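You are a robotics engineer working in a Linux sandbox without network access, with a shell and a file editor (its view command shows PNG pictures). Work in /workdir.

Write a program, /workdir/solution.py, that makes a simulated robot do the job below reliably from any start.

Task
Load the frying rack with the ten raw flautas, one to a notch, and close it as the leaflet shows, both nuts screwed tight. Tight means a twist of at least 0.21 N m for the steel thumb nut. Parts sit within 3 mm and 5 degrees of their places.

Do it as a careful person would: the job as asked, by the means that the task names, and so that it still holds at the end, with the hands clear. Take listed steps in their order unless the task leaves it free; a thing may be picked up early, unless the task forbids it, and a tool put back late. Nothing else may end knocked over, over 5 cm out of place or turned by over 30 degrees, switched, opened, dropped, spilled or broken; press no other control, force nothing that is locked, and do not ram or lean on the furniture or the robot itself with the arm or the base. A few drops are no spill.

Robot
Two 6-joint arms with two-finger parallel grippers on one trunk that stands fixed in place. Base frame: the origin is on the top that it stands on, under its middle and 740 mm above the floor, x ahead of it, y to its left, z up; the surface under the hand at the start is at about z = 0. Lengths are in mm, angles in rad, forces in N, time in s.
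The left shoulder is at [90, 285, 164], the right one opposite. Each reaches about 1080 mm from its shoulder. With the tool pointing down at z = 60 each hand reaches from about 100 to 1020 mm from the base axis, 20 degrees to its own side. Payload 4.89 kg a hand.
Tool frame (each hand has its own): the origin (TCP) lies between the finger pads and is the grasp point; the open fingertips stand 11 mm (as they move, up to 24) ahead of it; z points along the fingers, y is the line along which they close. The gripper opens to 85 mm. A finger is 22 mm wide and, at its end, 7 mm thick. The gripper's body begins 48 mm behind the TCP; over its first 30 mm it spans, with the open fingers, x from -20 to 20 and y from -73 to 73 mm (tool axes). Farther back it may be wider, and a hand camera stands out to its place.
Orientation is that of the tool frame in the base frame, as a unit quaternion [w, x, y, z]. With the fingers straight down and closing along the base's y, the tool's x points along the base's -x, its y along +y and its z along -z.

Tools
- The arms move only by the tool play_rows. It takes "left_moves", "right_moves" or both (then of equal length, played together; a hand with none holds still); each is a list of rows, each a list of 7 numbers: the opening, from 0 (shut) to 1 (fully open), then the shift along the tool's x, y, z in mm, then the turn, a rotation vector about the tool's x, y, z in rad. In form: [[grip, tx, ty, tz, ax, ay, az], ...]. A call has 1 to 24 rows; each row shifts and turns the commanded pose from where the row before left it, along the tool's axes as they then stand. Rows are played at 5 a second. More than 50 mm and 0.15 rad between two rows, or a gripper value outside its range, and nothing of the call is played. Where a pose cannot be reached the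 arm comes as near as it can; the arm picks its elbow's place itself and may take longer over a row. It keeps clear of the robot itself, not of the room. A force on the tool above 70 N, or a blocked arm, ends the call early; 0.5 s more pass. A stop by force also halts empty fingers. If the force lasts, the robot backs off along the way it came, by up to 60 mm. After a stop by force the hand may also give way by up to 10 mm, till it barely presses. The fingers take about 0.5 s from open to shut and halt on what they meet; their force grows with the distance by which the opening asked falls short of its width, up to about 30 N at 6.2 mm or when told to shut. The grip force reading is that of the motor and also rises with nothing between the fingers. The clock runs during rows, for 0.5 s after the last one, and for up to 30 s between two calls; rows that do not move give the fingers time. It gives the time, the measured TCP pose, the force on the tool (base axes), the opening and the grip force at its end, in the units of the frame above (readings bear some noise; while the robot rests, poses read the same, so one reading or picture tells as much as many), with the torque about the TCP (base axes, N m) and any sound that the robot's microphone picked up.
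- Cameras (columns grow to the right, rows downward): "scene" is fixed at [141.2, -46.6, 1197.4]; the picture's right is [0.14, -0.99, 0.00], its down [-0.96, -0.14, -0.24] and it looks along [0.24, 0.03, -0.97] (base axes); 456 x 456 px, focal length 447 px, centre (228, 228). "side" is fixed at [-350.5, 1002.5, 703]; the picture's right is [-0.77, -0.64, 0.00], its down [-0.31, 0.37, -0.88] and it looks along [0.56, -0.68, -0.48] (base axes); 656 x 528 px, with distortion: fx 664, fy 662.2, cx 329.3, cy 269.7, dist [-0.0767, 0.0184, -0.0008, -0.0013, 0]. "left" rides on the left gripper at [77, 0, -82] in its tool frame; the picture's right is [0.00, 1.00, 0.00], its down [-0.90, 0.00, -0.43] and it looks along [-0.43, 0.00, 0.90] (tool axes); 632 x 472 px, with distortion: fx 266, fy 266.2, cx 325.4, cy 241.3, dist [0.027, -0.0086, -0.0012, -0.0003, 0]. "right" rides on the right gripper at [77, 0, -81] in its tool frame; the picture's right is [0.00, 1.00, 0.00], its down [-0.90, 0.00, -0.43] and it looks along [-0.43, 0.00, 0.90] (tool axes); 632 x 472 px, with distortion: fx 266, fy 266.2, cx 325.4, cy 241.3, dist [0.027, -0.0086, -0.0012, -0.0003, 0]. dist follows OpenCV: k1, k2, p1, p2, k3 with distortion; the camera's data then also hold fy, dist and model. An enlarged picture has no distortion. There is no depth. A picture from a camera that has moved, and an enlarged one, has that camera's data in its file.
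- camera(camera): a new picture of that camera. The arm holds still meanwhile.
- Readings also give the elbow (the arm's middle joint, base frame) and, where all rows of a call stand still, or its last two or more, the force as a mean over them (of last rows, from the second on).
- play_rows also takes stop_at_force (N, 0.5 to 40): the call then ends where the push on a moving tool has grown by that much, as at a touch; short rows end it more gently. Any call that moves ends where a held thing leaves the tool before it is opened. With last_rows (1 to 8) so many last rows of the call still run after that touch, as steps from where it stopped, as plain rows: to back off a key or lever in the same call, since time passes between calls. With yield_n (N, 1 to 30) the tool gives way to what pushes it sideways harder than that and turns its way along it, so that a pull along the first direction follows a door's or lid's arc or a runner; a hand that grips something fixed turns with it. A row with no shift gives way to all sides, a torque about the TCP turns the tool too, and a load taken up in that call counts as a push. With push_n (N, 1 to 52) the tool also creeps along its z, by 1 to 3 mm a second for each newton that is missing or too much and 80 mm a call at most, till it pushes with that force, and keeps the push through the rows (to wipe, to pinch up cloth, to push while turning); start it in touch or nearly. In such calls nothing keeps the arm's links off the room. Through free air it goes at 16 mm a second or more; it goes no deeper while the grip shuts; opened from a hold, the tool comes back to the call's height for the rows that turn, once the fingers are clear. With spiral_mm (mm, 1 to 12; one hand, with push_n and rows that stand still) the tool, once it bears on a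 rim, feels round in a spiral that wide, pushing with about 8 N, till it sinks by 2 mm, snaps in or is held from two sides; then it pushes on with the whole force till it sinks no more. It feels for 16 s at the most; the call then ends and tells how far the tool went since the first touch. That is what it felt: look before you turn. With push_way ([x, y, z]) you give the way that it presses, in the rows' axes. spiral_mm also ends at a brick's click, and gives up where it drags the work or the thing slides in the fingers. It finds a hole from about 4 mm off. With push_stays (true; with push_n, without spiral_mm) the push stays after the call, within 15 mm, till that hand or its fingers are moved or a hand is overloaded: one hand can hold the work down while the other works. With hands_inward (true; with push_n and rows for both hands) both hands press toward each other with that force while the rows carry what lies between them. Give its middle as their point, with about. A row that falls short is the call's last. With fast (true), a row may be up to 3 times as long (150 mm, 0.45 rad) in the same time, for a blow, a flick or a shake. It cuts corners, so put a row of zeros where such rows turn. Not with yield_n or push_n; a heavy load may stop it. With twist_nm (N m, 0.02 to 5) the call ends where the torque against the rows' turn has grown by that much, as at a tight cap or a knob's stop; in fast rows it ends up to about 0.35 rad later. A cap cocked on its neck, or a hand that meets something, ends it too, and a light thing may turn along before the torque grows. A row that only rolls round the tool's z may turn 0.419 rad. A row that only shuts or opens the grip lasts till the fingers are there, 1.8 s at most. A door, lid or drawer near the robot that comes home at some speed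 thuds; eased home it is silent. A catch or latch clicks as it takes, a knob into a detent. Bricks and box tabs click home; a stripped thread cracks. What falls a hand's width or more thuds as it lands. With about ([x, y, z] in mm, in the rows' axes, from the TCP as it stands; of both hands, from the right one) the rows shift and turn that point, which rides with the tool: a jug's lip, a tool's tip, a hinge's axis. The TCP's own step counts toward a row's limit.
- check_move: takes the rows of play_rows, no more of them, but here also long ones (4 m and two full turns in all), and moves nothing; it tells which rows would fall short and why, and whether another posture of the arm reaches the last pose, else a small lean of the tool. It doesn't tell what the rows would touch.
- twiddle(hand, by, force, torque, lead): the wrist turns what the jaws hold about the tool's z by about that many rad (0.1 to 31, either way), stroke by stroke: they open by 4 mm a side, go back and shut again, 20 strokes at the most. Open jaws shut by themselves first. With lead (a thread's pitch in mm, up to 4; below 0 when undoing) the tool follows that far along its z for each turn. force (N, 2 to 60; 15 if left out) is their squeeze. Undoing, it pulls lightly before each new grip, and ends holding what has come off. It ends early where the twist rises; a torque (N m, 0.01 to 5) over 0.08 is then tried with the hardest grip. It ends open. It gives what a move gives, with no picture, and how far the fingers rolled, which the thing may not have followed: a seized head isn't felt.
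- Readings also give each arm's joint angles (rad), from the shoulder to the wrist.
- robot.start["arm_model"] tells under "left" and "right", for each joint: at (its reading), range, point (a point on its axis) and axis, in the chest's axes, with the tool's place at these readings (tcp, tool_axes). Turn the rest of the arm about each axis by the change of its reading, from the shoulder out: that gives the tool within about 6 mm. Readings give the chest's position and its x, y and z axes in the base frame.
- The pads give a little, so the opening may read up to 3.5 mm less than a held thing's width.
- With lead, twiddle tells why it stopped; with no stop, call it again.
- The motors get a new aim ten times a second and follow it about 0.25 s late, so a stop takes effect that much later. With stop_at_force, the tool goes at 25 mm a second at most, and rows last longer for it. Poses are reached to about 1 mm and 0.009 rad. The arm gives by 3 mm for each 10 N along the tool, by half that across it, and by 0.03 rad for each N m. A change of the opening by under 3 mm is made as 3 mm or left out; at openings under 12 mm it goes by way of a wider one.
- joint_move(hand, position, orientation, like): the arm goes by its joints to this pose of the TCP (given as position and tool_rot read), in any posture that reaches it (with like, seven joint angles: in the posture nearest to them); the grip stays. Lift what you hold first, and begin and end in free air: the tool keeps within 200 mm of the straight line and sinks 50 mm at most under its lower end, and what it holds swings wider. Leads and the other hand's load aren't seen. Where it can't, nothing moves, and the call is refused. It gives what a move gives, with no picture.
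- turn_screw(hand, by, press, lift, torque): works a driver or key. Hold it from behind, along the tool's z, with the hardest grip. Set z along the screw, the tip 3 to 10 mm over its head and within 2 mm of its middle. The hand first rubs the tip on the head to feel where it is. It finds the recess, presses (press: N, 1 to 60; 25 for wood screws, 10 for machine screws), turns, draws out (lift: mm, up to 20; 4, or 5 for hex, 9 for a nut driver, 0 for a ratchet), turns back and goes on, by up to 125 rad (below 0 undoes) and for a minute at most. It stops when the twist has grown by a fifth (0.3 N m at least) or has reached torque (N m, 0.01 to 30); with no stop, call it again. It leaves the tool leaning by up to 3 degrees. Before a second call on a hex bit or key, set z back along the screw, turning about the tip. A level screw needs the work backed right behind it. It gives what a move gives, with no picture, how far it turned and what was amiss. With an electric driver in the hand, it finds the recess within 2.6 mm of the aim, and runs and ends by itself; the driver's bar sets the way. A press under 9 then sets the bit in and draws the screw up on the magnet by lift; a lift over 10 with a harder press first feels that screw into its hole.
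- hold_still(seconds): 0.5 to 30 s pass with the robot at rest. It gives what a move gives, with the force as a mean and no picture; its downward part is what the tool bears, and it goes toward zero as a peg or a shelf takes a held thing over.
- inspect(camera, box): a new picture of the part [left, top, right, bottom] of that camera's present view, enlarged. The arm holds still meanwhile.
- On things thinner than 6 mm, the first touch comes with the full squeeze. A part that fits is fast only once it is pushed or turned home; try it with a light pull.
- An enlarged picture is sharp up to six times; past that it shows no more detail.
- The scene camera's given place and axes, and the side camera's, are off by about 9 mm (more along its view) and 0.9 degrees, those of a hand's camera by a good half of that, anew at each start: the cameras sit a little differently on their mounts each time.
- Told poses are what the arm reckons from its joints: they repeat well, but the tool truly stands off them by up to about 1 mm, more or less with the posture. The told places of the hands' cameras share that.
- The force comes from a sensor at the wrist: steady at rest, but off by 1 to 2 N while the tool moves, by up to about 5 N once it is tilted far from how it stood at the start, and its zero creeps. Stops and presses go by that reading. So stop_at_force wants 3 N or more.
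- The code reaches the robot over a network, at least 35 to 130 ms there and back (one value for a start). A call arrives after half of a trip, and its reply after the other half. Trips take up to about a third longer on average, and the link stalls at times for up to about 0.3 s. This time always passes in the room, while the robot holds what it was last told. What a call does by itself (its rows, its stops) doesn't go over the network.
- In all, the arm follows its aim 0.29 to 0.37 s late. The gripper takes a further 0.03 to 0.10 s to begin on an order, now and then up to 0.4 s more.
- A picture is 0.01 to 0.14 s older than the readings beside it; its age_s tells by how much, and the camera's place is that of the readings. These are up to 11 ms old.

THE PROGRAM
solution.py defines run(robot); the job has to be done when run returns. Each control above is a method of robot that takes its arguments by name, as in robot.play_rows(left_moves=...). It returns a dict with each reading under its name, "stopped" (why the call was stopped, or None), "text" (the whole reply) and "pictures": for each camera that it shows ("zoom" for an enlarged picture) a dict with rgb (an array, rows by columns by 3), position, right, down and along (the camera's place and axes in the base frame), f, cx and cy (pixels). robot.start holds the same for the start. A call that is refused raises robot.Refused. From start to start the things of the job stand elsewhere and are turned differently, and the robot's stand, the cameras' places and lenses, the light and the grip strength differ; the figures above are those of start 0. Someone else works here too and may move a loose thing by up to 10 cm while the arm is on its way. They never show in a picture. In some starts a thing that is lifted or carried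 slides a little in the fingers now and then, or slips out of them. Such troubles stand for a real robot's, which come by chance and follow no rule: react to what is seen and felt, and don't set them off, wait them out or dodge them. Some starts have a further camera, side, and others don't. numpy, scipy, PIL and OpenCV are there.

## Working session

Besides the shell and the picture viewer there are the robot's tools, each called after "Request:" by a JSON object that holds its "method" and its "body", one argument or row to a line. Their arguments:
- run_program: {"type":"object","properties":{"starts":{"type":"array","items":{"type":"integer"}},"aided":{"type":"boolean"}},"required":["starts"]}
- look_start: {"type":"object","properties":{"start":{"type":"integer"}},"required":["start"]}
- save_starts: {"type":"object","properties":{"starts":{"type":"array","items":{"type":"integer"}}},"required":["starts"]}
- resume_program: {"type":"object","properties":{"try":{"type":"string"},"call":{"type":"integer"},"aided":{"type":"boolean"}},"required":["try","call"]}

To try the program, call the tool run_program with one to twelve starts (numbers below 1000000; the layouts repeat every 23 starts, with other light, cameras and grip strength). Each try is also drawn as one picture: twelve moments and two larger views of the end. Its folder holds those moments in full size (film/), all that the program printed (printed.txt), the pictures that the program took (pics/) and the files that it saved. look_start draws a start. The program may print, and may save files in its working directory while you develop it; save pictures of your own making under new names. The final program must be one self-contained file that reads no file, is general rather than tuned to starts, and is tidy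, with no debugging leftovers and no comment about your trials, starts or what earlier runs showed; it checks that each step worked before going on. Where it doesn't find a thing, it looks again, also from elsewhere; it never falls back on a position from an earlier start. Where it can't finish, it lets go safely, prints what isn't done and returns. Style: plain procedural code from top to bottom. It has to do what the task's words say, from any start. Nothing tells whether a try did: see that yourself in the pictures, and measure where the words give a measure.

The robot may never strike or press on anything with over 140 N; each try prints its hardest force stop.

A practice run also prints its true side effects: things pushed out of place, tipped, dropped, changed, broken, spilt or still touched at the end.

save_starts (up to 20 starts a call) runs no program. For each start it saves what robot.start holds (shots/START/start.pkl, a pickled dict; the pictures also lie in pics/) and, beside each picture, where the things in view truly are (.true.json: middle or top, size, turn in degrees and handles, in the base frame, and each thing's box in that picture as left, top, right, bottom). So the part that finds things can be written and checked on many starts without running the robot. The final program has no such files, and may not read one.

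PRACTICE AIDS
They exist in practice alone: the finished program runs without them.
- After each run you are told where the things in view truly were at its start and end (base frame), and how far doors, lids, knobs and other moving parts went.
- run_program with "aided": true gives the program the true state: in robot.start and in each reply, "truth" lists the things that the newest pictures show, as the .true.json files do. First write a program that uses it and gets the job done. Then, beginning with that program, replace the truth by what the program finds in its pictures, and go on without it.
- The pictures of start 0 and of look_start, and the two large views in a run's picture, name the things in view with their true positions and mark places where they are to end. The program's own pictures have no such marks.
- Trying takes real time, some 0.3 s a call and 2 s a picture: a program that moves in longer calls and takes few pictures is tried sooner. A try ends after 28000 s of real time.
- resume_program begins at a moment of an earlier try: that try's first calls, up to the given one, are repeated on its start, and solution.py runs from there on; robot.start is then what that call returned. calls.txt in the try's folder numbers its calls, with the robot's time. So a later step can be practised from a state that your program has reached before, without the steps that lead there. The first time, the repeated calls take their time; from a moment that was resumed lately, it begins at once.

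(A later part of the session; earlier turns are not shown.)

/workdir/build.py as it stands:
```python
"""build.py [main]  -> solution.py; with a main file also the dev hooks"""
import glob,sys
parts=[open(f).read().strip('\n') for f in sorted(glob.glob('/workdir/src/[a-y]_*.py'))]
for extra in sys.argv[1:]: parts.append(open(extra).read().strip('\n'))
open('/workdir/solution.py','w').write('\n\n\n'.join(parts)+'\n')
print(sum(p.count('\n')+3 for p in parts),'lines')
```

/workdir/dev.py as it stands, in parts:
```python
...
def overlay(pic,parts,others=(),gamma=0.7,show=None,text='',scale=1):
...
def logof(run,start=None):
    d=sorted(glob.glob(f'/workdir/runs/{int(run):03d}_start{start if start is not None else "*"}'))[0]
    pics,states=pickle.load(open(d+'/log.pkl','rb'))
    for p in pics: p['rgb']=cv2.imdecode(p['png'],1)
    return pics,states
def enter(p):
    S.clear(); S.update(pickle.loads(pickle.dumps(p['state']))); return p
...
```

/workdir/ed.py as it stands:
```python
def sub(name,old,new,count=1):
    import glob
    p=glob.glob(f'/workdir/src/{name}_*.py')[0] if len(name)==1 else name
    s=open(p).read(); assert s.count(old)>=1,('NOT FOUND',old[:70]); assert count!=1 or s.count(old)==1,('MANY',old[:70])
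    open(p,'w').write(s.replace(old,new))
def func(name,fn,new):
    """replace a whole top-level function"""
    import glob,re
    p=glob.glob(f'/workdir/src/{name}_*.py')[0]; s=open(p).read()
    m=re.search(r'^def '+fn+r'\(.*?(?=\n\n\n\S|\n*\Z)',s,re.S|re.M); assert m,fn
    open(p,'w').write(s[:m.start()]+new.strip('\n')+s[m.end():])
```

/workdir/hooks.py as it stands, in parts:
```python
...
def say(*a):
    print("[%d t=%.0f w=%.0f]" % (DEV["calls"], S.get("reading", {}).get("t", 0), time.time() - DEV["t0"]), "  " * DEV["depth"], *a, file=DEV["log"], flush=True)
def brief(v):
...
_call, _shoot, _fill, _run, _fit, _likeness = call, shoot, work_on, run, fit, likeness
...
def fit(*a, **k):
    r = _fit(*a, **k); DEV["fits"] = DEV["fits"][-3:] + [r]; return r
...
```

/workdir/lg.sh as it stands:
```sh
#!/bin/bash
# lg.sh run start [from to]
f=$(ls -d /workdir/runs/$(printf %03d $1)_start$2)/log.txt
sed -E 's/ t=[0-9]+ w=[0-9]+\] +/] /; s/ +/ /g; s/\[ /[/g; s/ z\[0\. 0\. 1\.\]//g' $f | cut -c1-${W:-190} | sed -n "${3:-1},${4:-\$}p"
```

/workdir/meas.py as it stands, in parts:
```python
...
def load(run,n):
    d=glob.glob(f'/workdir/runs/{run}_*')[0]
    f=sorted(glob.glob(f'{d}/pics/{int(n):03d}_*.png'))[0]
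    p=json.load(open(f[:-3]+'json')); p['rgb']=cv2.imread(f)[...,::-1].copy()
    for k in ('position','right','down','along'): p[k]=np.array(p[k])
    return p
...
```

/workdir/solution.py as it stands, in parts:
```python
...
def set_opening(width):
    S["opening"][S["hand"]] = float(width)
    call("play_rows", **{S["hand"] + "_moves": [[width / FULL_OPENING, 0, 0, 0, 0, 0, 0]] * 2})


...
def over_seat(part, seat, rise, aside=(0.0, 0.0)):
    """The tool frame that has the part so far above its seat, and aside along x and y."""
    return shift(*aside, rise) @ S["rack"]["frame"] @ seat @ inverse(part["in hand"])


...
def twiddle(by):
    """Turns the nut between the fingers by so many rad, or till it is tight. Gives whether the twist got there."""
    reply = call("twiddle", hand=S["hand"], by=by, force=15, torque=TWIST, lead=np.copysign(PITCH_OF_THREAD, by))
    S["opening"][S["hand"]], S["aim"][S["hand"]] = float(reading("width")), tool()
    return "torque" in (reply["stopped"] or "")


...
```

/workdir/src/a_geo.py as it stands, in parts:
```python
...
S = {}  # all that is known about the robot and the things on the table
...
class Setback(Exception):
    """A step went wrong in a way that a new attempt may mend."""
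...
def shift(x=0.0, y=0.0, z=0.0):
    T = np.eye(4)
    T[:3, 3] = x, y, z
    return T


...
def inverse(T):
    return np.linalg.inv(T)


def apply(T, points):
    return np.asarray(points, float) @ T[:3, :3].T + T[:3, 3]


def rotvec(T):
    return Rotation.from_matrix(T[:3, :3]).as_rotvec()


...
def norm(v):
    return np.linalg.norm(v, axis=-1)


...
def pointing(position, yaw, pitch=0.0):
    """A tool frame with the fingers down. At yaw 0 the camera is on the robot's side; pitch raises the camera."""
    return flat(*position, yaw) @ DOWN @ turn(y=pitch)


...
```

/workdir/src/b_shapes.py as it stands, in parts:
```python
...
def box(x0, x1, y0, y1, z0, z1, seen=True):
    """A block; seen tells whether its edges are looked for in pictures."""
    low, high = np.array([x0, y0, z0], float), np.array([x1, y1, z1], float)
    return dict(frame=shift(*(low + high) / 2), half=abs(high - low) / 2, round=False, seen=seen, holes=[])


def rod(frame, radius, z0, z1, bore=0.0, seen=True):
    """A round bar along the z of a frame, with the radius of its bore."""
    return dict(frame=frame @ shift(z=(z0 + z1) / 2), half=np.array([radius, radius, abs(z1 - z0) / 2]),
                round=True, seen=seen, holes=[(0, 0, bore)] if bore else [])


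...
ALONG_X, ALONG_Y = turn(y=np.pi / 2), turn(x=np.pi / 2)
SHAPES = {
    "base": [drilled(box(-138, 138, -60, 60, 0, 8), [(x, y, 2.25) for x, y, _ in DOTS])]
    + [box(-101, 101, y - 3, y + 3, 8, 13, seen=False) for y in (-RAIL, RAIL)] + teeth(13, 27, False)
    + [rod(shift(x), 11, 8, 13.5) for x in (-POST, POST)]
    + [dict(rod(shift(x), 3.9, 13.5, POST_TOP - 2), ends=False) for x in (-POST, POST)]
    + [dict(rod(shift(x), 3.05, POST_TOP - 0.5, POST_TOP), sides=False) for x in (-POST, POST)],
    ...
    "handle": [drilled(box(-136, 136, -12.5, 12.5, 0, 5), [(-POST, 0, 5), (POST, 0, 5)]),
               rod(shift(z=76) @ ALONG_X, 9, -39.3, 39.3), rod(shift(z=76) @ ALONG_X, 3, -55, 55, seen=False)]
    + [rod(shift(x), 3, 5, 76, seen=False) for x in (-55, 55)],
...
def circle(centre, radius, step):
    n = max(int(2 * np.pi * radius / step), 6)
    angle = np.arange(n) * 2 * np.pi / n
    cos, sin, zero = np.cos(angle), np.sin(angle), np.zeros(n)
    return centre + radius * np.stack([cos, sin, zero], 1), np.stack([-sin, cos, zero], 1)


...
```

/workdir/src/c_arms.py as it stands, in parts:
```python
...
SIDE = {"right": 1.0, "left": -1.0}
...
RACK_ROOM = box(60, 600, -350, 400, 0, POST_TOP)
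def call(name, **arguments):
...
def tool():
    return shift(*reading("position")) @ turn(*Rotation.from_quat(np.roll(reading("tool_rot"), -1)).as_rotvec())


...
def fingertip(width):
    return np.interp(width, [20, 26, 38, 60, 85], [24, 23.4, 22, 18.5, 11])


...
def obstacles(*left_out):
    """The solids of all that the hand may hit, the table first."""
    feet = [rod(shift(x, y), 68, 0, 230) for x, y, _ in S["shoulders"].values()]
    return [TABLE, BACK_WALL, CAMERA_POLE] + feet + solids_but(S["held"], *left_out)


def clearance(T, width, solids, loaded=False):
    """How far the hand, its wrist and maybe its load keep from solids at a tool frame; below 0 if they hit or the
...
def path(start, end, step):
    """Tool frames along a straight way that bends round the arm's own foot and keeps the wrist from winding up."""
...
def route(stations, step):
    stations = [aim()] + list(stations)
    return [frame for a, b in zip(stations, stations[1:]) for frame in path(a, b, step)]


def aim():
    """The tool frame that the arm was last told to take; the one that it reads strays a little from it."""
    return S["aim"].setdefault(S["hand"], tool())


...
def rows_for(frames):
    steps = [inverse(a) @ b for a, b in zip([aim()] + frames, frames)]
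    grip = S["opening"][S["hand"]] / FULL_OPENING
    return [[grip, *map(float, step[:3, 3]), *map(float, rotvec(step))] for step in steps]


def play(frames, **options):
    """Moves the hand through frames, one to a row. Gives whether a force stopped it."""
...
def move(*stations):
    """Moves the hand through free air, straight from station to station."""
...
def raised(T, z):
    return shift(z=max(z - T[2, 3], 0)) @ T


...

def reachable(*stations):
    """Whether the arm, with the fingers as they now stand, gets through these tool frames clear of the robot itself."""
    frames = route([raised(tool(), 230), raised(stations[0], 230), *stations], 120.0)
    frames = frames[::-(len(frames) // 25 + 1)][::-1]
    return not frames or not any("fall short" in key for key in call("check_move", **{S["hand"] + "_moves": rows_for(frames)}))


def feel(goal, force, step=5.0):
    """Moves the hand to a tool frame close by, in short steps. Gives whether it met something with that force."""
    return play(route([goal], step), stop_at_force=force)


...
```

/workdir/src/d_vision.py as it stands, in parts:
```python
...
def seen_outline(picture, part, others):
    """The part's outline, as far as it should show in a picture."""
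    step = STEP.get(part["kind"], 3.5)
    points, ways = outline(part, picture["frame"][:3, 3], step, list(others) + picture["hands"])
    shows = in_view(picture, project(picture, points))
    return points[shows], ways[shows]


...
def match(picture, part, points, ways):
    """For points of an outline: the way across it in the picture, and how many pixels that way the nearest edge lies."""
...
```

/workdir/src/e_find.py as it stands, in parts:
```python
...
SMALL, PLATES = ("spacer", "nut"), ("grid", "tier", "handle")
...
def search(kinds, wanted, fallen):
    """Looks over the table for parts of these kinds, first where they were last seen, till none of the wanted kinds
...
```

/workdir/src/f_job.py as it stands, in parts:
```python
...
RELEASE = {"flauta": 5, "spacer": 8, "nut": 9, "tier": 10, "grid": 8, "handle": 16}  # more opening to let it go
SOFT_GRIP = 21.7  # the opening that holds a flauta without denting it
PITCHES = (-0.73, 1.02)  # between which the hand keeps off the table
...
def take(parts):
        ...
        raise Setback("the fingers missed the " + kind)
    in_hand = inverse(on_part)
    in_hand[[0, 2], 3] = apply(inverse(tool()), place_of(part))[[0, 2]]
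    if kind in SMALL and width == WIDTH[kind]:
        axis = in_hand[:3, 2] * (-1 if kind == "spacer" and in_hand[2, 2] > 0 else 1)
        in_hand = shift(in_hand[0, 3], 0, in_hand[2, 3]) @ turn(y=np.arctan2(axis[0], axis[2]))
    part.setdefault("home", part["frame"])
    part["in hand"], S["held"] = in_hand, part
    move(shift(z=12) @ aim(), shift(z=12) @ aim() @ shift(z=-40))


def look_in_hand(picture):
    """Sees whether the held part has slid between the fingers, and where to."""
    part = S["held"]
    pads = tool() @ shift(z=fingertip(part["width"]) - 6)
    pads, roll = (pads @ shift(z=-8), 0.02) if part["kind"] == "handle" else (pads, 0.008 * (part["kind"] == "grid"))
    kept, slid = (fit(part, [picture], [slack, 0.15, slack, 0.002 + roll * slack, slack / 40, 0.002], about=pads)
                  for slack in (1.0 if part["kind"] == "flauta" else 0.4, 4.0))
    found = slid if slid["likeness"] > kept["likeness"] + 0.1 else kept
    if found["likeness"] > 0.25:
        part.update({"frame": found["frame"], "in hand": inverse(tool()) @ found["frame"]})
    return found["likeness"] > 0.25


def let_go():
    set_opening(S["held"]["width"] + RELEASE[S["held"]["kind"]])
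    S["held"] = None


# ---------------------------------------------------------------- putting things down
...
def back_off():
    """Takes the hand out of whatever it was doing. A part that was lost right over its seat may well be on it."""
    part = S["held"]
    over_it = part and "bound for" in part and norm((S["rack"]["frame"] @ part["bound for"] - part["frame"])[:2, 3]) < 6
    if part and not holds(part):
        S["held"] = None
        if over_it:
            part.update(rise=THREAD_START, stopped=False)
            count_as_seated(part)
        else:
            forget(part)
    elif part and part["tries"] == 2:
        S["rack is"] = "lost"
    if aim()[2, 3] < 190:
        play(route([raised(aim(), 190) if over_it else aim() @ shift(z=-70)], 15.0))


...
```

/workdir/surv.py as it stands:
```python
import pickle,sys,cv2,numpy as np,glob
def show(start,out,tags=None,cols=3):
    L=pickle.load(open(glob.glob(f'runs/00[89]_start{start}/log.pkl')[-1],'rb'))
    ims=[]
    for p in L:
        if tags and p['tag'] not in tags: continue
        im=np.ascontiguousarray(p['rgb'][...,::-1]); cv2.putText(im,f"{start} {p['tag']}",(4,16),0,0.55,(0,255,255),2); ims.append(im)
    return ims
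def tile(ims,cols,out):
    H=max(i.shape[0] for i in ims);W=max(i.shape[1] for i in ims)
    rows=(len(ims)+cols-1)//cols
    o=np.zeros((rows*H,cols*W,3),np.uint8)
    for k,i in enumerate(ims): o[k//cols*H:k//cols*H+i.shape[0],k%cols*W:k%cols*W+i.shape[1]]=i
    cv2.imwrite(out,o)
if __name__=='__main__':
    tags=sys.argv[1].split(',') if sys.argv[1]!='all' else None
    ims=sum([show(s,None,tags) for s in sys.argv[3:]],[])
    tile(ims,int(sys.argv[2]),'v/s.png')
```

```bash
cd /workdir && for s in 144 150 151 152; do W=150 ./lg.sh 25 $s | awk '/put_in F\[ ?0. 0. 89.5/{c=1} /FILL nut/{c=0} c' | grep -E "look_in|feel|slide|rub" | sed -E 's/ M\[[^]]*\]//'; echo; done; cat > /tmp/t2.py <<'EOF'
exec(open('/workdir/dev.py').read())
ims=[]
for s,n in ((144,108),(144,109),(151,102),(151,103)):
    pics,states=logof(25,s)
    p=enter(pics[n]); part=S['held']
    ims.append(overlay(p,[part],show='handle',text=str(n),gamma=0.8,scale=1.5))
tile(ims,2,'v/s.png')
EOF
python3 /tmp/t2.py
```

```text
[496] look_in_hand -> True pic108 [-1.1 0.14 91.02] rot[-17. -2. -1000.] kept 0.38 slid 0.48 [-1.1 0.14 91.02]
[497] feel -> False at [313.6 108.4 219.1] F[0.8 0. -3.3] w17.6 g30.8 err[0.8 -0.17 0.5 ]
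[498] look_in_hand -> True pic109 [3.12 0.19 92.52] rot[-50. -3. -999.] kept 0.35 slid 0.56 [3.12 0.19 92.52]
[500] feel -> False at [313.7 107.6 208.3] F[-0.1 1. -2.6] w17.6 g30.9 err[-0.01 -0.22 0.17]
[501] feel -> False at [313.4 107.7 204.1] F[0.7 0.2 -2.6] w17.6 g30.5 err[-0.31 -0.12 -0.03]
[502] feel -> False at [313.5 107.7 187.3] F[0.6 -0.3 -3.1] w17.6 g30.8 err[-0.21 -0.12 0.67]
[503] feel -> True at [314.2 107. 181.6] F[1.1 0.4 -2.2] w17.6 g31.4 err[0.49 -0.82 1.97]
[503] slide_down -> height -1.0

[527] look_in_hand -> True pic119 [-0.1 1.15 86.13] rot[-5. -14. -1000.] kept 0.48 slid 0.45 [-0.74 1.22 84.76]
[528] feel -> False at [331.1 130.8 213.4] F[-0.2 -0.6 -3.3] w17.6 g28.6 err[0.41 0.65 -0.24]
[529] look_in_hand -> True pic120 [1.09 1.16 86.06] rot[-20. -15. -1000.] kept 0.38 slid 0.37 [2.78 1.14 86.3 ]
[531] feel -> False at [329.8 130.8 201.1] F[-2.1 0. -3.4] w17.6 g29.1 err[-0.56 0.28 -0.49]
[532] feel -> False at [330. 131. 197.5] F[-0.9 -0.6 -3.7] w17.6 g28.4 err[-0.36 0.48 -0.09]
[533] feel -> False at [330.3 130.7 180. ] F[-1.4 -0.8 -3.8] w17.6 g29.1 err[-0.06 0.18 -0.09]
[534] feel -> True at [330.2 130.5 175. ] F[-0.4 -0.5 -2.4] w17.6 g28.6 err[-0.16 -0.02 1.91]
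[534] slide_down -> height -1.1

[456] look_in_hand -> True pic102 [1.68 0.21 85.86] rot[-18. -2. -1000.] kept 0.45 slid 0.49 [2.66 0.22 86.01]
[457] feel -> False at [321.9 -37.1 212.5] F[0.1 -0.1 -3.5] w17.5 g27.3 err[-0.3 -0.5 -1.27]
[458] look_in_hand -> True pic103 [2.59 0.14 85.83] rot[-29. -2. -1000.] kept 0.44 slid 0.49 [3.44 0.12 85.32]
[460] feel -> False at [321.9 -37. 201.3] F[-0.8 -0.2 -3.4] w17.5 g27.2 err[-0.5 -0.22 -0.37]
[461] feel -> False at [321.9 -37.3 197.3] F[-0.6 -0.1 -4. ] w17.5 g27.2 err[-0.5 -0.52 -0.37]
[462] feel -> False at [321.9 -37.2 179.6] F[-0.1 0.3 -3.4] w17.5 g26.4 err[-0.5 -0.42 -0.57]
[463] feel -> True at [322.1 -37. 175. ] F[-0.6 0.1 -1.5] w17.5 g26.5 err[-0.3 -0.22 1.83]
[463] slide_down -> height -1.2

[633] look_in_hand -> True pic149 [0.21 0.1 85.41] rot[-9. -1. -1000.] kept 0.42 slid 0.47 [3.78 0.09 85.85]
[634] feel -> False at [372. 151.9 213.6] F[0.5 -1.1 -4.5] w17.7 g37.6 err[0.73 -0.28 0.23]
[635] look_in_hand -> True pic150 [1. 0.1 85.33] rot[-19. -1. -1000.] kept 0.44 slid 0.42 [3.81 0.1 85.72]
[637] feel -> False at [371.6 151.9 200.9] F[-0.9 -1.2 -4.2] w17.7 g37.7 err[-0.16 -0.34 -0.27]
[638] feel -> False at [371.8 152.2 197. ] F[-0.7 -1.3 -4.2] w17.7 g38.3 err[0.04 -0.04 -0.17]
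[639] feel -> True at [371.8 152. 182.8] F[-1.2 -1.3 -5.1] w17.7 g37.6 err[0.04 -0.24 3.13]
[640] rub False at [372. 151.9 181.5] F[-0.3 -0.3 -4.5] w17.7 g37.6 [0.24 -0.34 0.2 ]
[641] feel -> False at [372. 151.6 180.2] F[-0.4 -1.1 -4.4] w17.7 g37.8 err[0.29 -0.78 0.53]
[642] feel -> True at [372.2 151.9 175. ] F[0.2 -1.3 -4. ] w17.7 g38.0 err[0.49 -0.48 2.33]
[642] slide_down -> height -0.7
```

View /workdir/v/s.png

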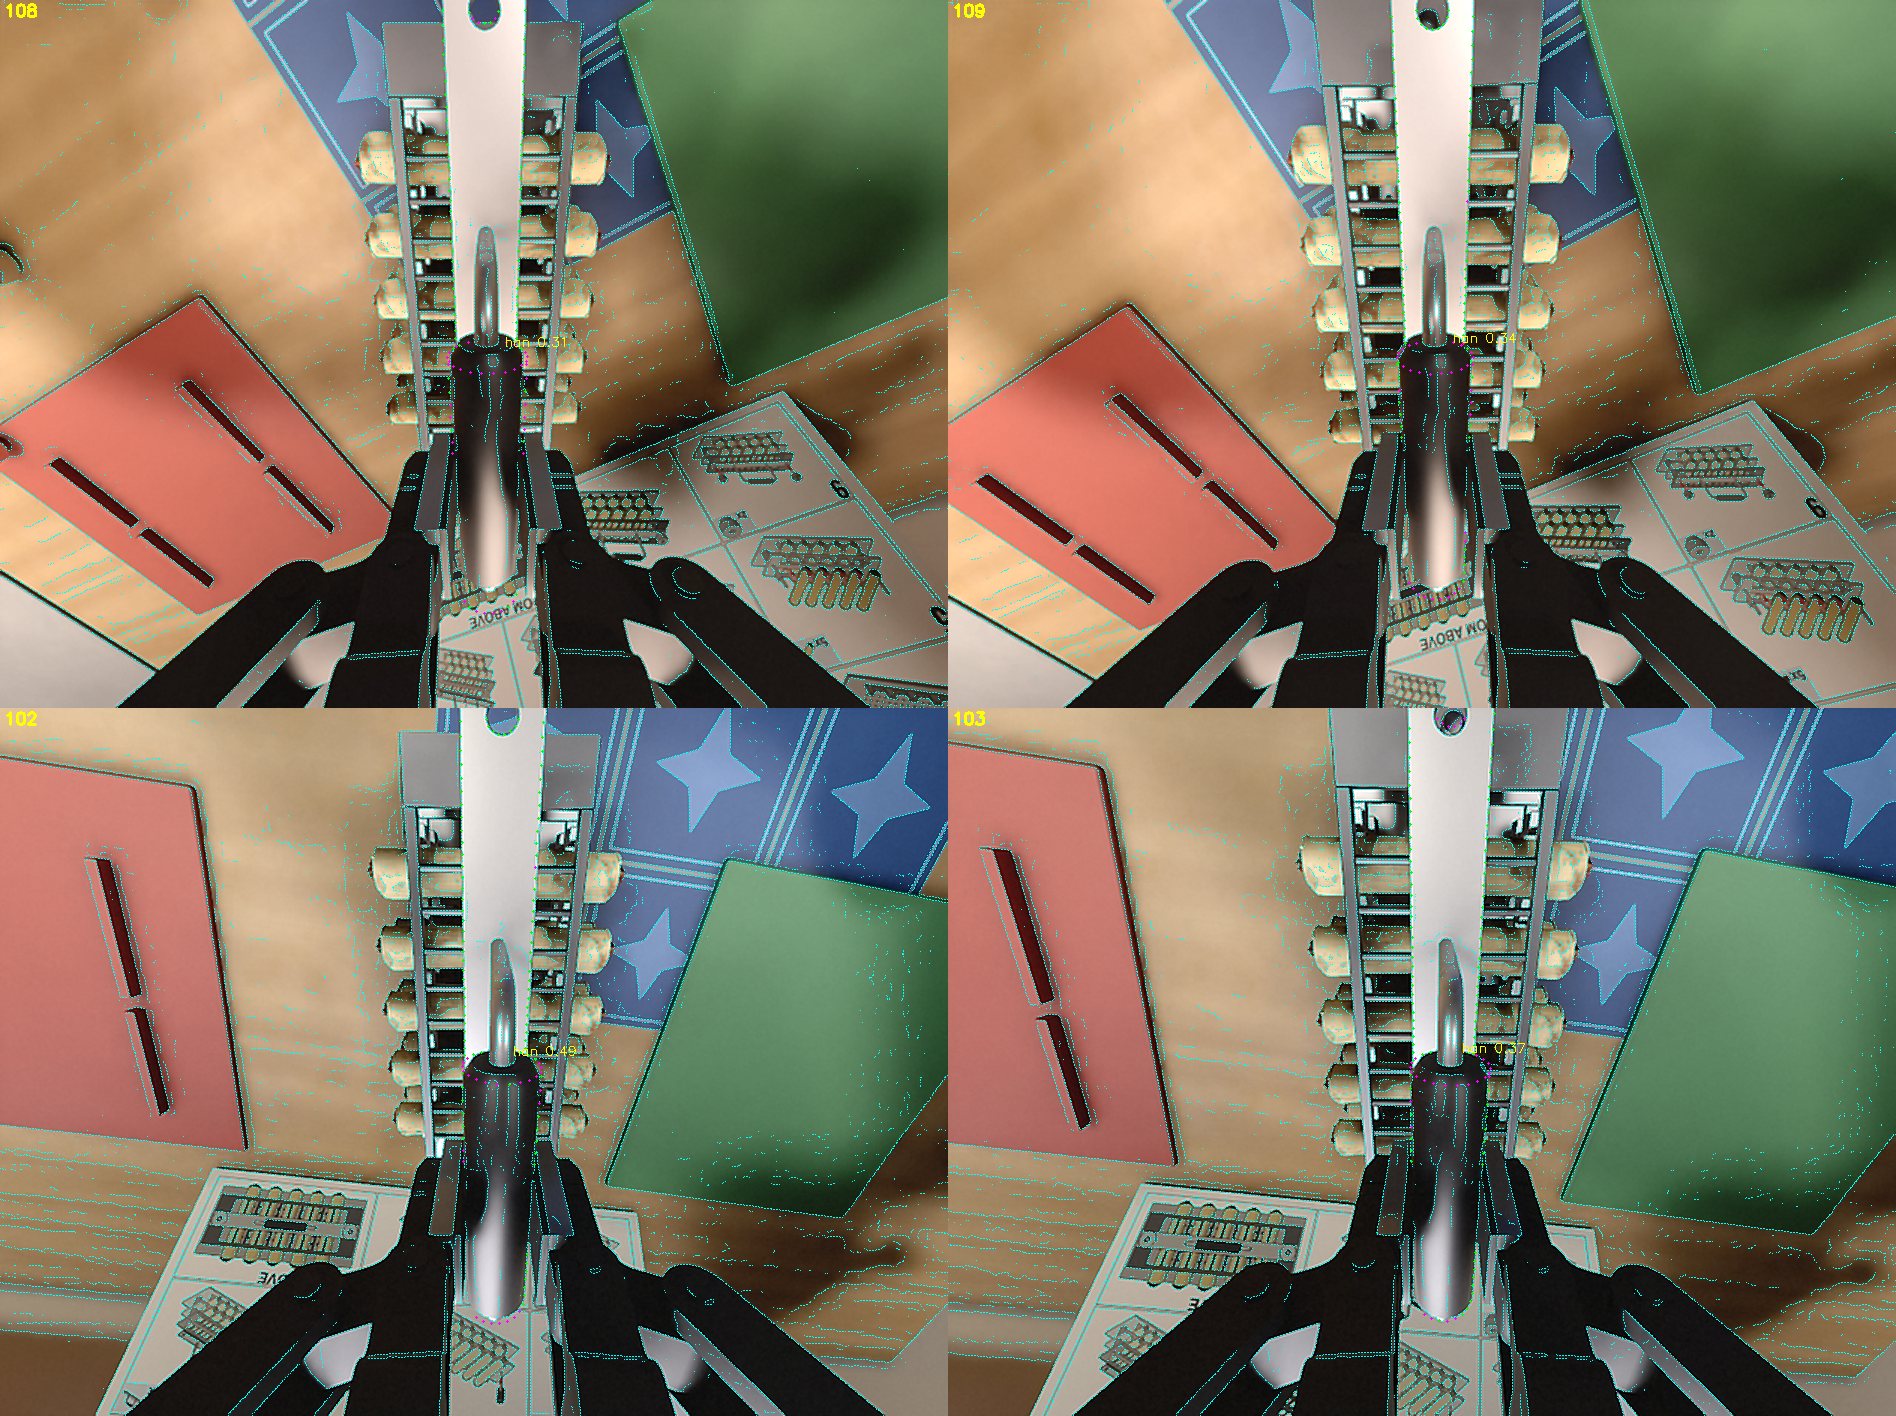

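```bash
cd /workdir && cat > /tmp/t3.py <<'EOF'
exec(open('/workdir/dev.py').read())
P=[]
for r,s in ((25,151),(25,152),(25,150),(24,127),(24,128),(24,106),(24,98),(21,115)):
    pics,states=logof(r,s)
    p=[p for p in pics if p['state']['held'] and p['state']['held']['kind']=='handle']
    p=p[-2]; enter(p); part=S['held']
    plate=dict(part,shape=SHAPES['handle'][:1]+[dict(x,seen=False) for x in SHAPES['handle'][1:]])
    pads=p['tool']@shift(z=10)
    f=fit(plate,[p],[1,0.15,0.3,0.01,0.002,0.002],about=pads)
    print(r,s,(inverse(p['tool'])@f['frame'])[:3,3],f['likeness']); P.append((p,f))
pickle.dump(P,open('/tmp/hp.pkl','wb'))
def score(x,r,sign=-1):
    out=[]
    for p,f in P:
        eye=apply(inverse(f['frame']),p['frame'][:3,3]); sg=np.sign(eye[0])
        pts,w=circle([0,0,sg*x],r,0.7); F=f['frame']@shift(z=76)@ALONG_X
        m=match(p,f,apply(F,pts),w@F[:3,:3].T)[1]; out.append(np.mean(np.exp(-(m/1.3)**2)))
    return np.mean(out)
rs=np.arange(5.5,9.6,0.5); print('    ',rs)
for x in np.arange(38,45,0.5): print(x,np.array([score(x,r) for r in rs]))
def side(r):
    out=[]
    for p,f in P:
        q=dict(f,shape=[dict(rod(shift(z=76)@ALONG_X,r,-38,38),ends=False)]); pts,w=seen_outline(p,q,[])
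        m=match(p,f,pts,w)[1]; out.append(np.mean(np.exp(-(m/1.3)**2)))
    return np.mean(out)
print([(r,round(side(r),2)) for r in np.arange(8,9.6,0.25)])
EOF
python3 /tmp/t3.py
```

```text
25 151 [-0.12  0.18 85.64] 0.8502319989231163
25 152 [-0.41  0.13 85.41] 0.6737957383662592
25 150 [-0.06  1.11 86.09] 0.7974979508769063
24 127 [-0.4  -0.4  86.01] 0.7567231651851988
24 128 [ 0.13  0.48 86.25] 0.6136007391676392
24 106 [-0.33  1.13 85.99] 0.6161938399804684
24 98 [-0.2  -0.76 86.41] 0.6154343085119655
21 115 [ 0.4   0.27 84.85] 0.6331380638670115
     [5.5 6.  6.5 7.  7.5 8.  8.5 9.  9.5]
38.0 [0.05 0.04 0.03 0.04 0.1  0.15 0.17 0.18 0.18]
38.5 [0.07 0.05 0.05 0.09 0.16 0.2  0.21 0.17 0.17]
39.0 [0.08 0.09 0.12 0.18 0.22 0.23 0.18 0.16 0.14]
39.5 [0.09 0.15 0.24 0.27 0.24 0.19 0.15 0.14 0.11]
40.0 [0.16 0.21 0.25 0.25 0.24 0.19 0.14 0.1  0.09]
40.5 [0.21 0.22 0.23 0.22 0.2  0.18 0.15 0.12 0.1 ]
41.0 [0.2  0.21 0.21 0.2  0.17 0.16 0.13 0.11 0.11]
41.5 [0.14 0.16 0.18 0.16 0.14 0.13 0.12 0.11 0.1 ]
42.0 [0.14 0.1  0.09 0.1  0.11 0.11 0.11 0.12 0.12]
42.5 [0.08 0.08 0.08 0.09 0.09 0.09 0.11 0.11 0.12]
43.0 [0.05 0.07 0.07 0.09 0.1  0.11 0.1  0.09 0.1 ]
43.5 [0.05 0.06 0.07 0.07 0.09 0.1  0.1  0.1  0.1 ]
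44.0 [0.04 0.05 0.05 0.07 0.08 0.1  0.1  0.1  0.11]
44.5 [0.02 0.04 0.05 0.06 0.07 0.09 0.1  0.1  0.11]
[(np.float64(8.0), np.float64(0.24)), (np.float64(8.25), np.float64(0.45)), (np.float64(8.5), np.float64(0.62)), (np.float64(8.75), np.float64(0.68)), (np.float64(9.0), np.float64(0.54)), (np.float64(9.25), np.float64(0.4)), (np.float64(9.5), np.float64(0.33))]
```

```bash
cd /workdir && cat > /tmp/e3.py <<'EOF'
from ed import *
sub('b','''               rod(shift(z=76) @ ALONG_X, 9, -39.3, 39.3), rod(shift(z=76) @ ALONG_X, 3, -55, 55, seen=False)]''',
'''               dict(rod(shift(z=76) @ ALONG_X, 8.75, -38, 38), ends=False),
               dict(rod(shift(z=76) @ ALONG_X, 6.7, -40, 40), sides=False),
               rod(shift(z=76) @ ALONG_X, 3, -55, 55, seen=False)]''')
func('f','look_in_hand','''
def look_in_hand(picture):
    """Sees whether the held part has slid between the fingers, and where to. Of a flauta only the half before the
    fingers shows well, and only its slide along itself matters."""
    part = S["held"]
    kind, pads, covers = part["kind"], tool() @ shift(z=fingertip(part["width"]) - 6), []
    give = np.array([1, 0, 1, {"handle": 0.02, "grid": 0.008}.get(kind, 0), 0.025, 0])
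    if kind == "handle":
        pads = pads @ shift(z=-8)
    if kind == "flauta":
        covers = [dict(box(-50, 50, -30, 30, -60, 60), frame=pads @ shift(x=-55))]
        pads, give = part["frame"], np.array([1.5, 0, 0.2, 0, 0.003, 0])
    kept, slid = (fit(part, [picture], share * give + [0, 0.15, 0, 0.002, 0, 0.002], pads, covers) for share in (0.4, 4))
    found = slid if slid["likeness"] > kept["likeness"] + 0.1 else kept
    if found["likeness"] > 0.25:
        part.update({"frame": found["frame"], "in hand": inverse(tool()) @ found["frame"]})
    return found["likeness"] > 0.25
''')
func('c','travel','''
def passes(*stations):
    """Whether the arm, with the fingers as they now stand, gets through these tool frames clear of the robot itself."""
    frames = route(stations, 100.0)
    frames = frames[::-(len(frames) // 25 + 1)][::-1]
    return not frames or not any(
        "fall short" in key for key in call("check_move", **{S["hand"] + "_moves": rows_for(frames)}))


def reachable(*stations):
    """Whether the hand gets to these tool frames by a high way."""
    return passes(raised(aim(), 230), raised(stations[0], 230), *stations)


def travel(goal):
    """Moves the hand to a tool frame by the lowest way that is clear, wherever the rack may have got to."""
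    start, solids, tight = aim(), obstacles() + [RACK_ROOM], []
    open_air = pointing([400, -300 * SIDE[S["hand"]], 330], 0)
    heights = [z for z in range(70, 440, 20) if z > min(start[2, 3], goal[2, 3], 420) - 20]
    for z, via in [(z, []) for z in heights] + [(230, [open_air])]:
        way, least = [raised(start, z), *via, raised(goal, z)], 30.0
        for T in way[:1] + [T for a, b in zip(way, way[1:]) for T in path(a, b, 35.0)]:
            least = min(least, clearance(T, S["opening"][S["hand"]], solids, loaded=True))
            if least < 0:
                break
        if least <= 15:
            tight.append((least + z / 1000, way))
        elif passes(*way, goal):
            return move(*way, goal)
    for _, way in sorted(tight, key=lambda entry: -entry[0]):
        if way[0][2, 3] > 200 and passes(*way, goal):
            return move(*way, goal)
    raise Setback("the hand has no clear way")
''')
s=open('src/c_arms.py').read()
a=s.rindex('def reachable'); b=s.index('def feel')
open('src/c_arms.py','w').write(s[:a]+s[b:])
sub('f','''    if aim()[2, 3] < 190:
        play(route([raised(aim(), 190) if over_it else aim() @ shift(z=-70)], 15.0))''',
'''    ways_out = [raised(aim(), 190), aim() @ shift(z=-70)][::1 if over_it else -1] if aim()[2, 3] < 190 else []
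    for T in itertools.islice(filter(passes, ways_out), 1):
        play(route([T], 15.0))''')
sub('f','''shift(z=12) @ aim() @ shift(z=-40))''','''shift(z=12) @ aim() @ shift(z=-100 if kind in SMALL else -40))''')
EOF
python3 /tmp/e3.py; sed -n '/^def passes/,/^def feel/p' src/c_arms.py | grep -c "def "
cat > /tmp/t4.py <<'EOF'
exec(open('/workdir/dev.py').read())
_tool=tool
for r,s in ((25,152),(25,151),(25,150),(25,144),(21,115),(21,121),(21,128),(21,131),(24,98),(24,106),(24,127),(24,128)):
    pics,states=logof(r,s); out=[]; hs=[]
    for i,p in enumerate(pics):
        h=p['state']['held']
        if not h or h['kind'] not in ('flauta','handle') or pics[i-1]['state']['held']: continue
        enter(p); tool=lambda: p['tool']; part=S['held']; a=part['in hand'].copy(); row=[]
        for q in pics[i:i+2]:
            if not q['state']['held']: continue
            p=q; part['frame']=p['tool']@part['in hand']; ok=look_in_hand(p)
            d=inverse(a)@part['in hand']; sg=np.sign(a[0,0])
            row.append((sg*d[0,3],d[2,3],1000*rotvec(d)[1],ok))
        (out if h['kind']=='flauta' else hs).append(row)
    print(r,s,' '.join('/'.join('%.1f%s'%(x[0],'' if x[3] else '!') for x in row) for row in out),'| handle',[np.round(x[:3],1).tolist() for row in hs for x in row])
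EOF
python3 /tmp/t4.py
```

```text
4
25 152 -1.7/-1.7 0.2/0.2 -0.1/-0.0 0.1/0.0 -0.1/-0.1 -0.2/-2.7 0.0/0.0 -0.0/-0.1 0.3/0.2 -0.3/-0.4 0.0/-0.0 0.1/0.2 0.2/0.3 | handle [[0.7, 0.1, 7.3], [1.4, 0.3, 15.4]]
25 151 -0.1/-0.1 -0.1/-0.1 -0.1/-0.2 -0.2/-0.3 -0.1/-0.2 -0.1/-0.1 -0.1/-0.2 -0.1/-0.2 -0.0/-0.1 -0.0/-0.1 | handle [[-0.1, 0.1, 3.7], [0.3, 0.2, 0.8]]
25 150 -0.3/-0.5 -0.1/-0.3 0.0/-0.1 -0.2/-0.5 -0.1/-0.2 -0.1/-0.2 0.1/0.0 0.1/0.1 -0.3/-0.6 -2.4/-2.4 | handle [[0.3, 0.1, 2.7], [0.3, 0.2, 3.2]]
25 144 -0.4/-0.5 -0.4/-0.5 -0.3/-0.5 -0.4/-0.6 -0.3/-0.5 -0.4/-0.7 -0.4/-0.6 -0.4/-0.6 -0.4/-0.8 -0.4/-0.9 | handle [[-0.4, -2.6, -20.3], [-0.3, -2.5, -19.2]]
21 115 -0.0/-0.0 -0.3/-0.3 -0.4/-0.5 -0.3/-0.4 -0.3/-0.3 -0.0/-0.5 -0.1/-0.1 -0.3/-0.3 -0.3/-0.5 -0.2/-0.2 | handle [[-0.1, 0.3, -4.2], [-0.0, 0.5, -5.0]]
21 121 -0.3/-0.3 -0.2/-0.3 -0.3/-0.5 -0.3/-0.5 -0.4/-0.6 -0.1/-0.2 -0.2/-0.4 -0.3/-0.5 -0.3/-0.5 -0.3/-0.5 | handle [[0.1, -0.0, -21.7], [0.2, -0.1, -20.4]]
21 128 -0.4/-0.7 -0.1/-0.1 -0.0/-0.0 0.1/-0.0 -0.0/-0.1 -0.1/-0.2 0.0/0.1 -0.1/-0.2 0.1 0.1/0.1 -0.1/-0.2 | handle []
21 131 -0.0/-0.0 0.0/0.0 0.2/0.3 0.1/0.2 -0.0/-0.0 -0.1/-0.2 -0.1/-0.1 0.1/0.1 -0.1/-0.1 -0.0/-0.0 | handle []
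24 98  | handle [[0.6, -0.0, 3.4], [1.0, -0.0, 7.4]]
24 106  | handle [[0.6, 0.3, 11.7], [1.2, 0.5, 18.4]]
24 127  | handle [[0.3, -0.3, -3.2], [1.2, -1.8, 9.9]]
24 128  | handle [[3.2, 3.1, -15.6], [3.3, 3.1, -17.0]]
```

```bash
cd /workdir && cat > /tmp/t5.py <<'EOF'
exec(open('/workdir/dev.py').read())
import re
C=[]
for r,s in ((25,152),(25,151),(25,150),(25,144),(21,115),(21,121),(24,98),(24,106),(24,127),(24,128)):
    pics,states=logof(r,s)
    idx=[i for i,p in enumerate(pics) if p['state']['held'] and p['state']['held']['kind']=='handle'][-2:]
    L=open(glob.glob(f'runs/{r:03d}_start{s}/log.txt')[0]).read()
    L=L[L.rindex('put_in F[ 0.   0.  89.5]'):]; h=float(re.search(r'slide_down -> height (\S+)',L)[1])
    old=[q for q in pics[idx[1]+1]['state']['parts'] if q['kind']=='handle'][0]['in hand']
    C.append((r,s,[pics[i] for i in idx],old[2,3]+h+1.0,old))
pickle.dump(C,open('/tmp/hc.pkl','wb'))
EOF
python3 /tmp/t5.py; cat > /tmp/t6.py <<'EOF'
exec(open('/workdir/dev.py').read())
C=pickle.load(open('/tmp/hc.pkl','rb'))
_fit=fit; F=[]
def fit(*a,**k): r=_fit(*a,**k); F.append(r); return r
ims=[]
for r,s,ps,z,old in C:
    enter(ps[0]); part=S['held']; a=part['in hand'].copy(); row=''
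    for p in ps:
        tool=lambda: p['tool']; part['frame']=p['tool']@part['in hand']; look_in_hand(p); ih=part['in hand']
        sl=inverse(p['tool'])@F[-1]['frame']
        row+=' | x%.1f z%.1f rot%.0f k%.2f s%.2f(x%.1f z%.1f)'%(ih[0,3],ih[2,3],1000*ih[0,2],F[-2]['likeness'],F[-1]['likeness'],sl[0,3],sl[2,3])
    print(r,s,'start z%.1f true z%.1f old x%.1f'%(a[2,3],z,old[0,3]),row)
    if s in (144,128): ims.append(overlay(p,[part],show='handle',gamma=0.6,scale=3)[:1400,450:1450])
tile(ims,2,'v/s.png')
EOF
python3 /tmp/t6.py
```

```text
25 152 start z85.5 true z85.6 old x1.0  | x0.3 z85.4 rot-7 k0.50 s0.48(x3.9 z85.7) | x1.0 z85.3 rot-15 k0.56 s0.61(x3.6 z83.9)
25 151 start z85.8 true z85.6 old x2.6  | x0.1 z85.7 rot4 k0.71 s0.70(x2.6 z84.4) | x0.5 z85.5 rot1 k0.58 s0.56(x2.8 z83.9)
25 150 start z86.2 true z86.0 old x1.1  | x-0.0 z86.1 rot-3 k0.68 s0.69(x2.3 z84.9) | x0.0 z86.0 rot-3 k0.70 s0.65(x2.7 z85.0)
25 144 start z86.1 true z92.5 old x3.1  | x-0.7 z88.7 rot20 k0.54 s0.81(x-0.7 z88.7) | x-0.7 z88.7 rot19 k0.75 s0.74(x-0.6 z88.8)
21 115 start z85.0 true z84.2 old x3.8  | x0.4 z84.7 rot-4 k0.68 s0.73(x3.4 z83.7) | x0.5 z84.5 rot-5 k0.74 s0.68(x4.2 z84.1)
21 121 start z85.8 true z91.1 old x-0.8  | x-0.4 z85.8 rot22 k0.08 s0.67(x-0.4 z85.8) | x-0.3 z85.9 rot20 k0.60 s0.60(x-0.2 z86.6)
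24 98 start z86.5 true z87.7 old x3.2  | x0.2 z86.5 rot-3 k0.52 s0.50(x2.7 z87.2) | x0.7 z86.5 rot-7 k0.55 s0.50(x3.2 z87.1)
24 106 start z86.1 true z85.5 old x2.6  | x0.2 z85.8 rot-12 k0.53 s0.60(x2.7 z85.3) | x0.9 z85.7 rot-18 k0.63 s0.54(x3.1 z85.3)
24 127 start z86.0 true z90.1 old x3.2  | x0.3 z86.3 rot3 k0.73 s0.78(x1.3 z87.7) | x1.2 z87.8 rot-10 k0.70 s0.80(x1.2 z87.8)
24 128 start z86.3 true z85.9 old x0.9  | x3.3 z83.2 rot-16 k0.43 s0.53(x3.3 z83.2) | x3.4 z83.2 rot-17 k0.41 s0.49(x2.3 z83.7)
```

```bash
cd /workdir && python3 - <<'EOF'
from ed import *
func('f','look_in_hand','''
def look_in_hand(picture):
    """Sees whether the held part has slid between the fingers, and where to. Of a flauta only the half before the
    fingers shows well, and only its slide along itself matters."""
    part = S["held"]
    kind, about, covers = part["kind"], tool() @ shift(z=fingertip(part["width"]) - 6), []
    if kind == "flauta":
        about, covers = part["frame"], [dict(box(-50, 50, -30, 30, -60, 60), frame=about @ shift(x=-55))]
    kept, slid = (fit(part, [picture], share * np.array(GIVE[kind]) + [0, 0.15, 0, 0.002, 0, 0.002], about, covers)
                  for share in (0.1, 1))
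    found = slid if slid["likeness"] > kept["likeness"] + 0.1 else kept
    if found["likeness"] > 0.25:
        part.update({"frame": found["frame"], "in hand": inverse(tool()) @ found["frame"]})
    return found["likeness"] > 0.25
''')
sub('f','''SOFT_GRIP = ''','''GIVE = {"flauta": (6, 0, 0.8, 0, 0.012, 0), "spacer": (4, 0, 4, 0, 0.1, 0), "nut": (4, 0, 4, 0, 0.1, 0),
        "tier": (4, 0, 4, 0, 0.1, 0), "grid": (4, 0, 4, 0.03, 0.1, 0), "handle": (0.7, 0, 6, 0.08, 0.004, 0)}  # in a grip
SOFT_GRIP = ''')
EOF
python3 /tmp/t6.py
```

```text
25 152 start z85.5 true z85.6 old x1.0  | x-0.4 z85.3 rot-0 k0.48 s0.49(x0.2 z83.5) | x-0.4 z85.0 rot-0 k0.52 s0.57(x0.5 z82.4)
25 151 start z85.8 true z85.6 old x2.6  | x0.1 z85.9 rot0 k0.67 s0.68(x0.2 z85.5) | x0.1 z85.9 rot0 k0.66 s0.61(x0.9 z84.6)
25 150 start z86.2 true z86.0 old x1.1  | x-0.3 z85.9 rot-0 k0.66 s0.73(x-0.1 z85.3) | x-0.3 z85.7 rot-0 k0.64 s0.70(x-0.1 z85.0)
25 144 start z86.1 true z92.5 old x3.1  | x-0.3 z91.5 rot2 k0.37 s0.77(x-0.3 z91.5) | x-0.3 z91.4 rot2 k0.73 s0.73(x-0.3 z91.2)
21 115 start z85.0 true z84.2 old x3.8  | x0.5 z84.0 rot-0 k0.69 s0.73(x0.5 z83.2) | x0.5 z83.6 rot-0 k0.74 s0.74(x0.4 z83.3)
21 121 start z85.8 true z91.1 old x-0.8  | x-1.0 z85.0 rot1 k0.08 s0.41(x-1.0 z85.0) | x-1.0 z85.0 rot1 k0.42 s0.42(x-0.9 z85.2)
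24 98 start z86.5 true z87.7 old x3.2  | x0.2 z86.2 rot-1 k0.43 s0.54(x0.2 z86.2) | x0.2 z86.2 rot-1 k0.55 s0.56(x0.5 z85.7)
24 106 start z86.1 true z85.5 old x2.6  | x-0.4 z85.3 rot-0 k0.50 s0.54(x-0.1 z83.3) | x-0.4 z84.8 rot-0 k0.68 s0.70(x0.1 z83.2)
24 127 start z86.0 true z90.1 old x3.2  | x0.2 z88.7 rot-1 k0.49 s0.79(x0.2 z88.7) | x0.2 z88.8 rot-1 k0.74 s0.76(x0.5 z88.6)
24 128 start z86.3 true z85.9 old x0.9  | x0.4 z82.6 rot-0 k0.39 s0.50(x0.4 z82.6) | x0.4 z82.7 rot-0 k0.49 s0.49(x0.5 z82.8)
```

```bash
cd /workdir && python3 - <<'EOF'
from ed import *
sub('f','''    kept, slid = (fit(part, [picture], share * np.array(GIVE[kind]) + [0, 0.15, 0, 0.002, 0, 0.002], about, covers)
                  for share in (0.1, 1))
''','''    give, play_in_grip = np.array(GIVE[kind]), np.array([0, 0.15, 0, 0.002, 0, 0.002])
    kept = fit(part, [picture], 0.1 * give + play_in_grip, about, covers)
    slid = fit(dict(part, frame=shift(z=-give[2]) @ part["frame"]), [picture], give + play_in_grip, about, covers)
''')
sub('f','(0.7, 0, 6, 0.08, 0.004, 0)','(0.7, 0, 3.5, 0.08, 0.004, 0)')
sub('f','''"spacer": (4, 0, 4, 0, 0.1, 0), "nut": (4, 0, 4, 0, 0.1, 0),
        "tier": (4, 0, 4, 0, 0.1, 0), "grid": (4, 0, 4, 0.03, 0.1, 0),''','''"spacer": (4, 0, 3.5, 0, 0.1, 0), "nut": (4, 0, 3.5, 0, 0.1, 0),
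        "tier": (4, 0, 3.5, 0, 0.1, 0), "grid": (4, 0, 3.5, 0.03, 0.1, 0),''')
EOF
python3 /tmp/t6.py; cat > /tmp/t7.py <<'EOF'
exec(open('/workdir/dev.py').read())
_fit=fit; F=[]
def fit(*a,**k): r=_fit(*a,**k); F.append(r); return r
for r,s in ((25,152),(25,151),(25,150),(25,144),(21,115),(21,121),(21,128),(21,131),(24,98),(24,106),(24,127),(24,128)):
    pics,states=logof(r,s); n=0
    for i,p in enumerate(pics[:-1]):
        h=p['state']['held']
        if not h or h['kind'] in ('flauta','handle'): continue
        enter(p); tool=lambda: p['tool']; part=S['held']; a=part['in hand'].copy()
        old=[q for q in pics[i+1]['state']['parts'] if q['kind']==part['kind'] and 'in hand' in q and abs(q['in hand']-a).max()<9 and np.allclose(q['home'],part['home'])]
        part['frame']=p['tool']@a; look_in_hand(p); n+=1
        d=part['in hand'][:3,3]-a[:3,3]; o=old[0]['in hand'][:3,3]-a[:3,3] if old else d*0
        if norm(d)>1 or norm(o)>1: print(r,s,i,part['kind'],'new',d,'%.0f'%(1000*(part['in hand'][0,2]-a[0,2])),'old',o,'k%.2f s%.2f'%(F[-2]['likeness'],F[-1]['likeness']))
EOF
python3 /tmp/t7.py
```

```text
25 152 start z85.5 true z85.6 old x1.0  | x-0.4 z85.4 rot-0 k0.49 s0.49(x0.1 z84.3) | x-0.4 z85.3 rot-0 k0.49 s0.57(x0.4 z83.1)
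25 151 start z85.8 true z85.6 old x2.6  | x0.1 z85.8 rot0 k0.65 s0.69(x0.2 z85.7) | x0.1 z85.9 rot0 k0.65 s0.70(x0.2 z85.8)
25 150 start z86.2 true z86.0 old x1.1  | x-0.3 z86.1 rot-0 k0.65 s0.74(x-0.1 z85.5) | x-0.3 z85.9 rot-0 k0.64 s0.70(x-0.1 z85.2)
25 144 start z86.1 true z92.5 old x3.1  | x-0.3 z91.5 rot2 k0.40 s0.77(x-0.3 z91.5) | x-0.3 z91.5 rot2 k0.73 s0.74(x-0.3 z91.4)
21 115 start z85.0 true z84.2 old x3.8  | x0.4 z83.4 rot0 k0.54 s0.73(x0.4 z83.4) | x0.4 z83.4 rot0 k0.73 s0.74(x0.4 z83.4)
21 121 start z85.8 true z91.1 old x-0.8  | x-0.0 z89.2 rot0 k0.08 s0.67(x-0.0 z89.2) | x-0.0 z89.2 rot0 k0.65 s0.59(x0.1 z89.0)
24 98 start z86.5 true z87.7 old x3.2  | x0.1 z86.6 rot-1 k0.40 s0.55(x0.1 z86.6) | x0.1 z86.5 rot-1 k0.56 s0.56(x0.3 z86.4)
24 106 start z86.1 true z85.5 old x2.6  | x-0.3 z84.0 rot-1 k0.40 s0.54(x-0.3 z84.0) | x0.1 z83.5 rot-2 k0.58 s0.70(x0.1 z83.5)
24 127 start z86.0 true z90.1 old x3.2  | x0.2 z88.7 rot-1 k0.39 s0.79(x0.2 z88.7) | x0.2 z88.8 rot-1 k0.76 s0.77(x0.4 z88.8)
24 128 start z86.3 true z85.9 old x0.9  | x0.3 z83.0 rot-1 k0.33 s0.48(x0.3 z83.0) | x0.3 z83.0 rot-1 k0.49 s0.50(x0.4 z83.1)
21 115 89 spacer new [-1.75 -0.01  3.24] -72 old [-1.76  0.    3.25] k0.61 s0.73
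21 115 90 spacer new [ 1.33  0.03 -2.77] 5 old [ 1.32  0.01 -2.8 ] k0.69 s0.89
21 115 265 nut new [-0.89  0.03  3.41] -10 old [-0.84  0.04  3.3 ] k0.67 s0.83
21 121 104 grid new [ 0.28 -0.15  1.34] -47 old [ 0.65 -0.17  1.5 ] k0.62 s0.65
24 98 66 nut new [ 1.09 -0.02  0.97] -4 old [ 0.97 -0.03  1.15] k0.69 s0.74
24 128 36 tier new [ 0.51 -0.05  0.91] 5 old [ 0.47 -0.12  1.06] k0.59 s0.63
```

```bash
cd /workdir && sed -i 's/ALONG_X, 8.75, -38, 38/ALONG_X, 8.9, -38, 38/' src/b_shapes.py && cat > stress.py <<'EOF'
# dev only: lets parts fall on the way to the rack, to practise the recovery
CHANCE = dict(flauta=0.4, spacer=0.5, nut=0.7, tier=1, grid=1, handle=1)
SKIP = ()
def stress(robot):
    global travel, screw_on, leaflet, search
    rng, _travel, done = np.random.default_rng(int(robot.start["pictures"]["left"]["rgb"].sum())), travel, set()
    def travel(goal):
        part = S["held"]
        key = part and "bound for" in part and tuple(part["bound for"][:3, 3].round())
        if key and key not in done and norm((S["rack"]["frame"] @ part["bound for"] - goal @ part["in hand"])[:2, 3]) < 1:
            done.add(key)
            if rng.random() < CHANCE[part["kind"]]:
                way = path(raised(aim(), goal[2, 3] - 15), shift(z=-15) @ goal, 10.0)
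                share = rng.uniform(0.05, 1)
                _travel(way[int(share * len(way))])
                say("DROP", brief(part), "share %.2f" % share)
                opening = S["opening"][S["hand"]]
                set_opening(part["width"] + 8); set_opening(opening); play([])
        _travel(goal)
    def screw_on(nut):
        twiddle(3); nut["tight"] = True; move(over_seat(nut, nut["seat"], 70))
    _leaflet, _search = leaflet, search
    leaflet = lambda: [s for s in _leaflet() if s[0] not in SKIP]
    search = lambda kinds, *a: None if kinds[0] in SKIP else _search(kinds, *a)
def main(robot):
    stress(robot); _run(robot)
EOF
python3 build.py hooks.py stress.py && python3 -c "import ast;ast.parse(open('solution.py').read())"
```

```text
1732 lines
```

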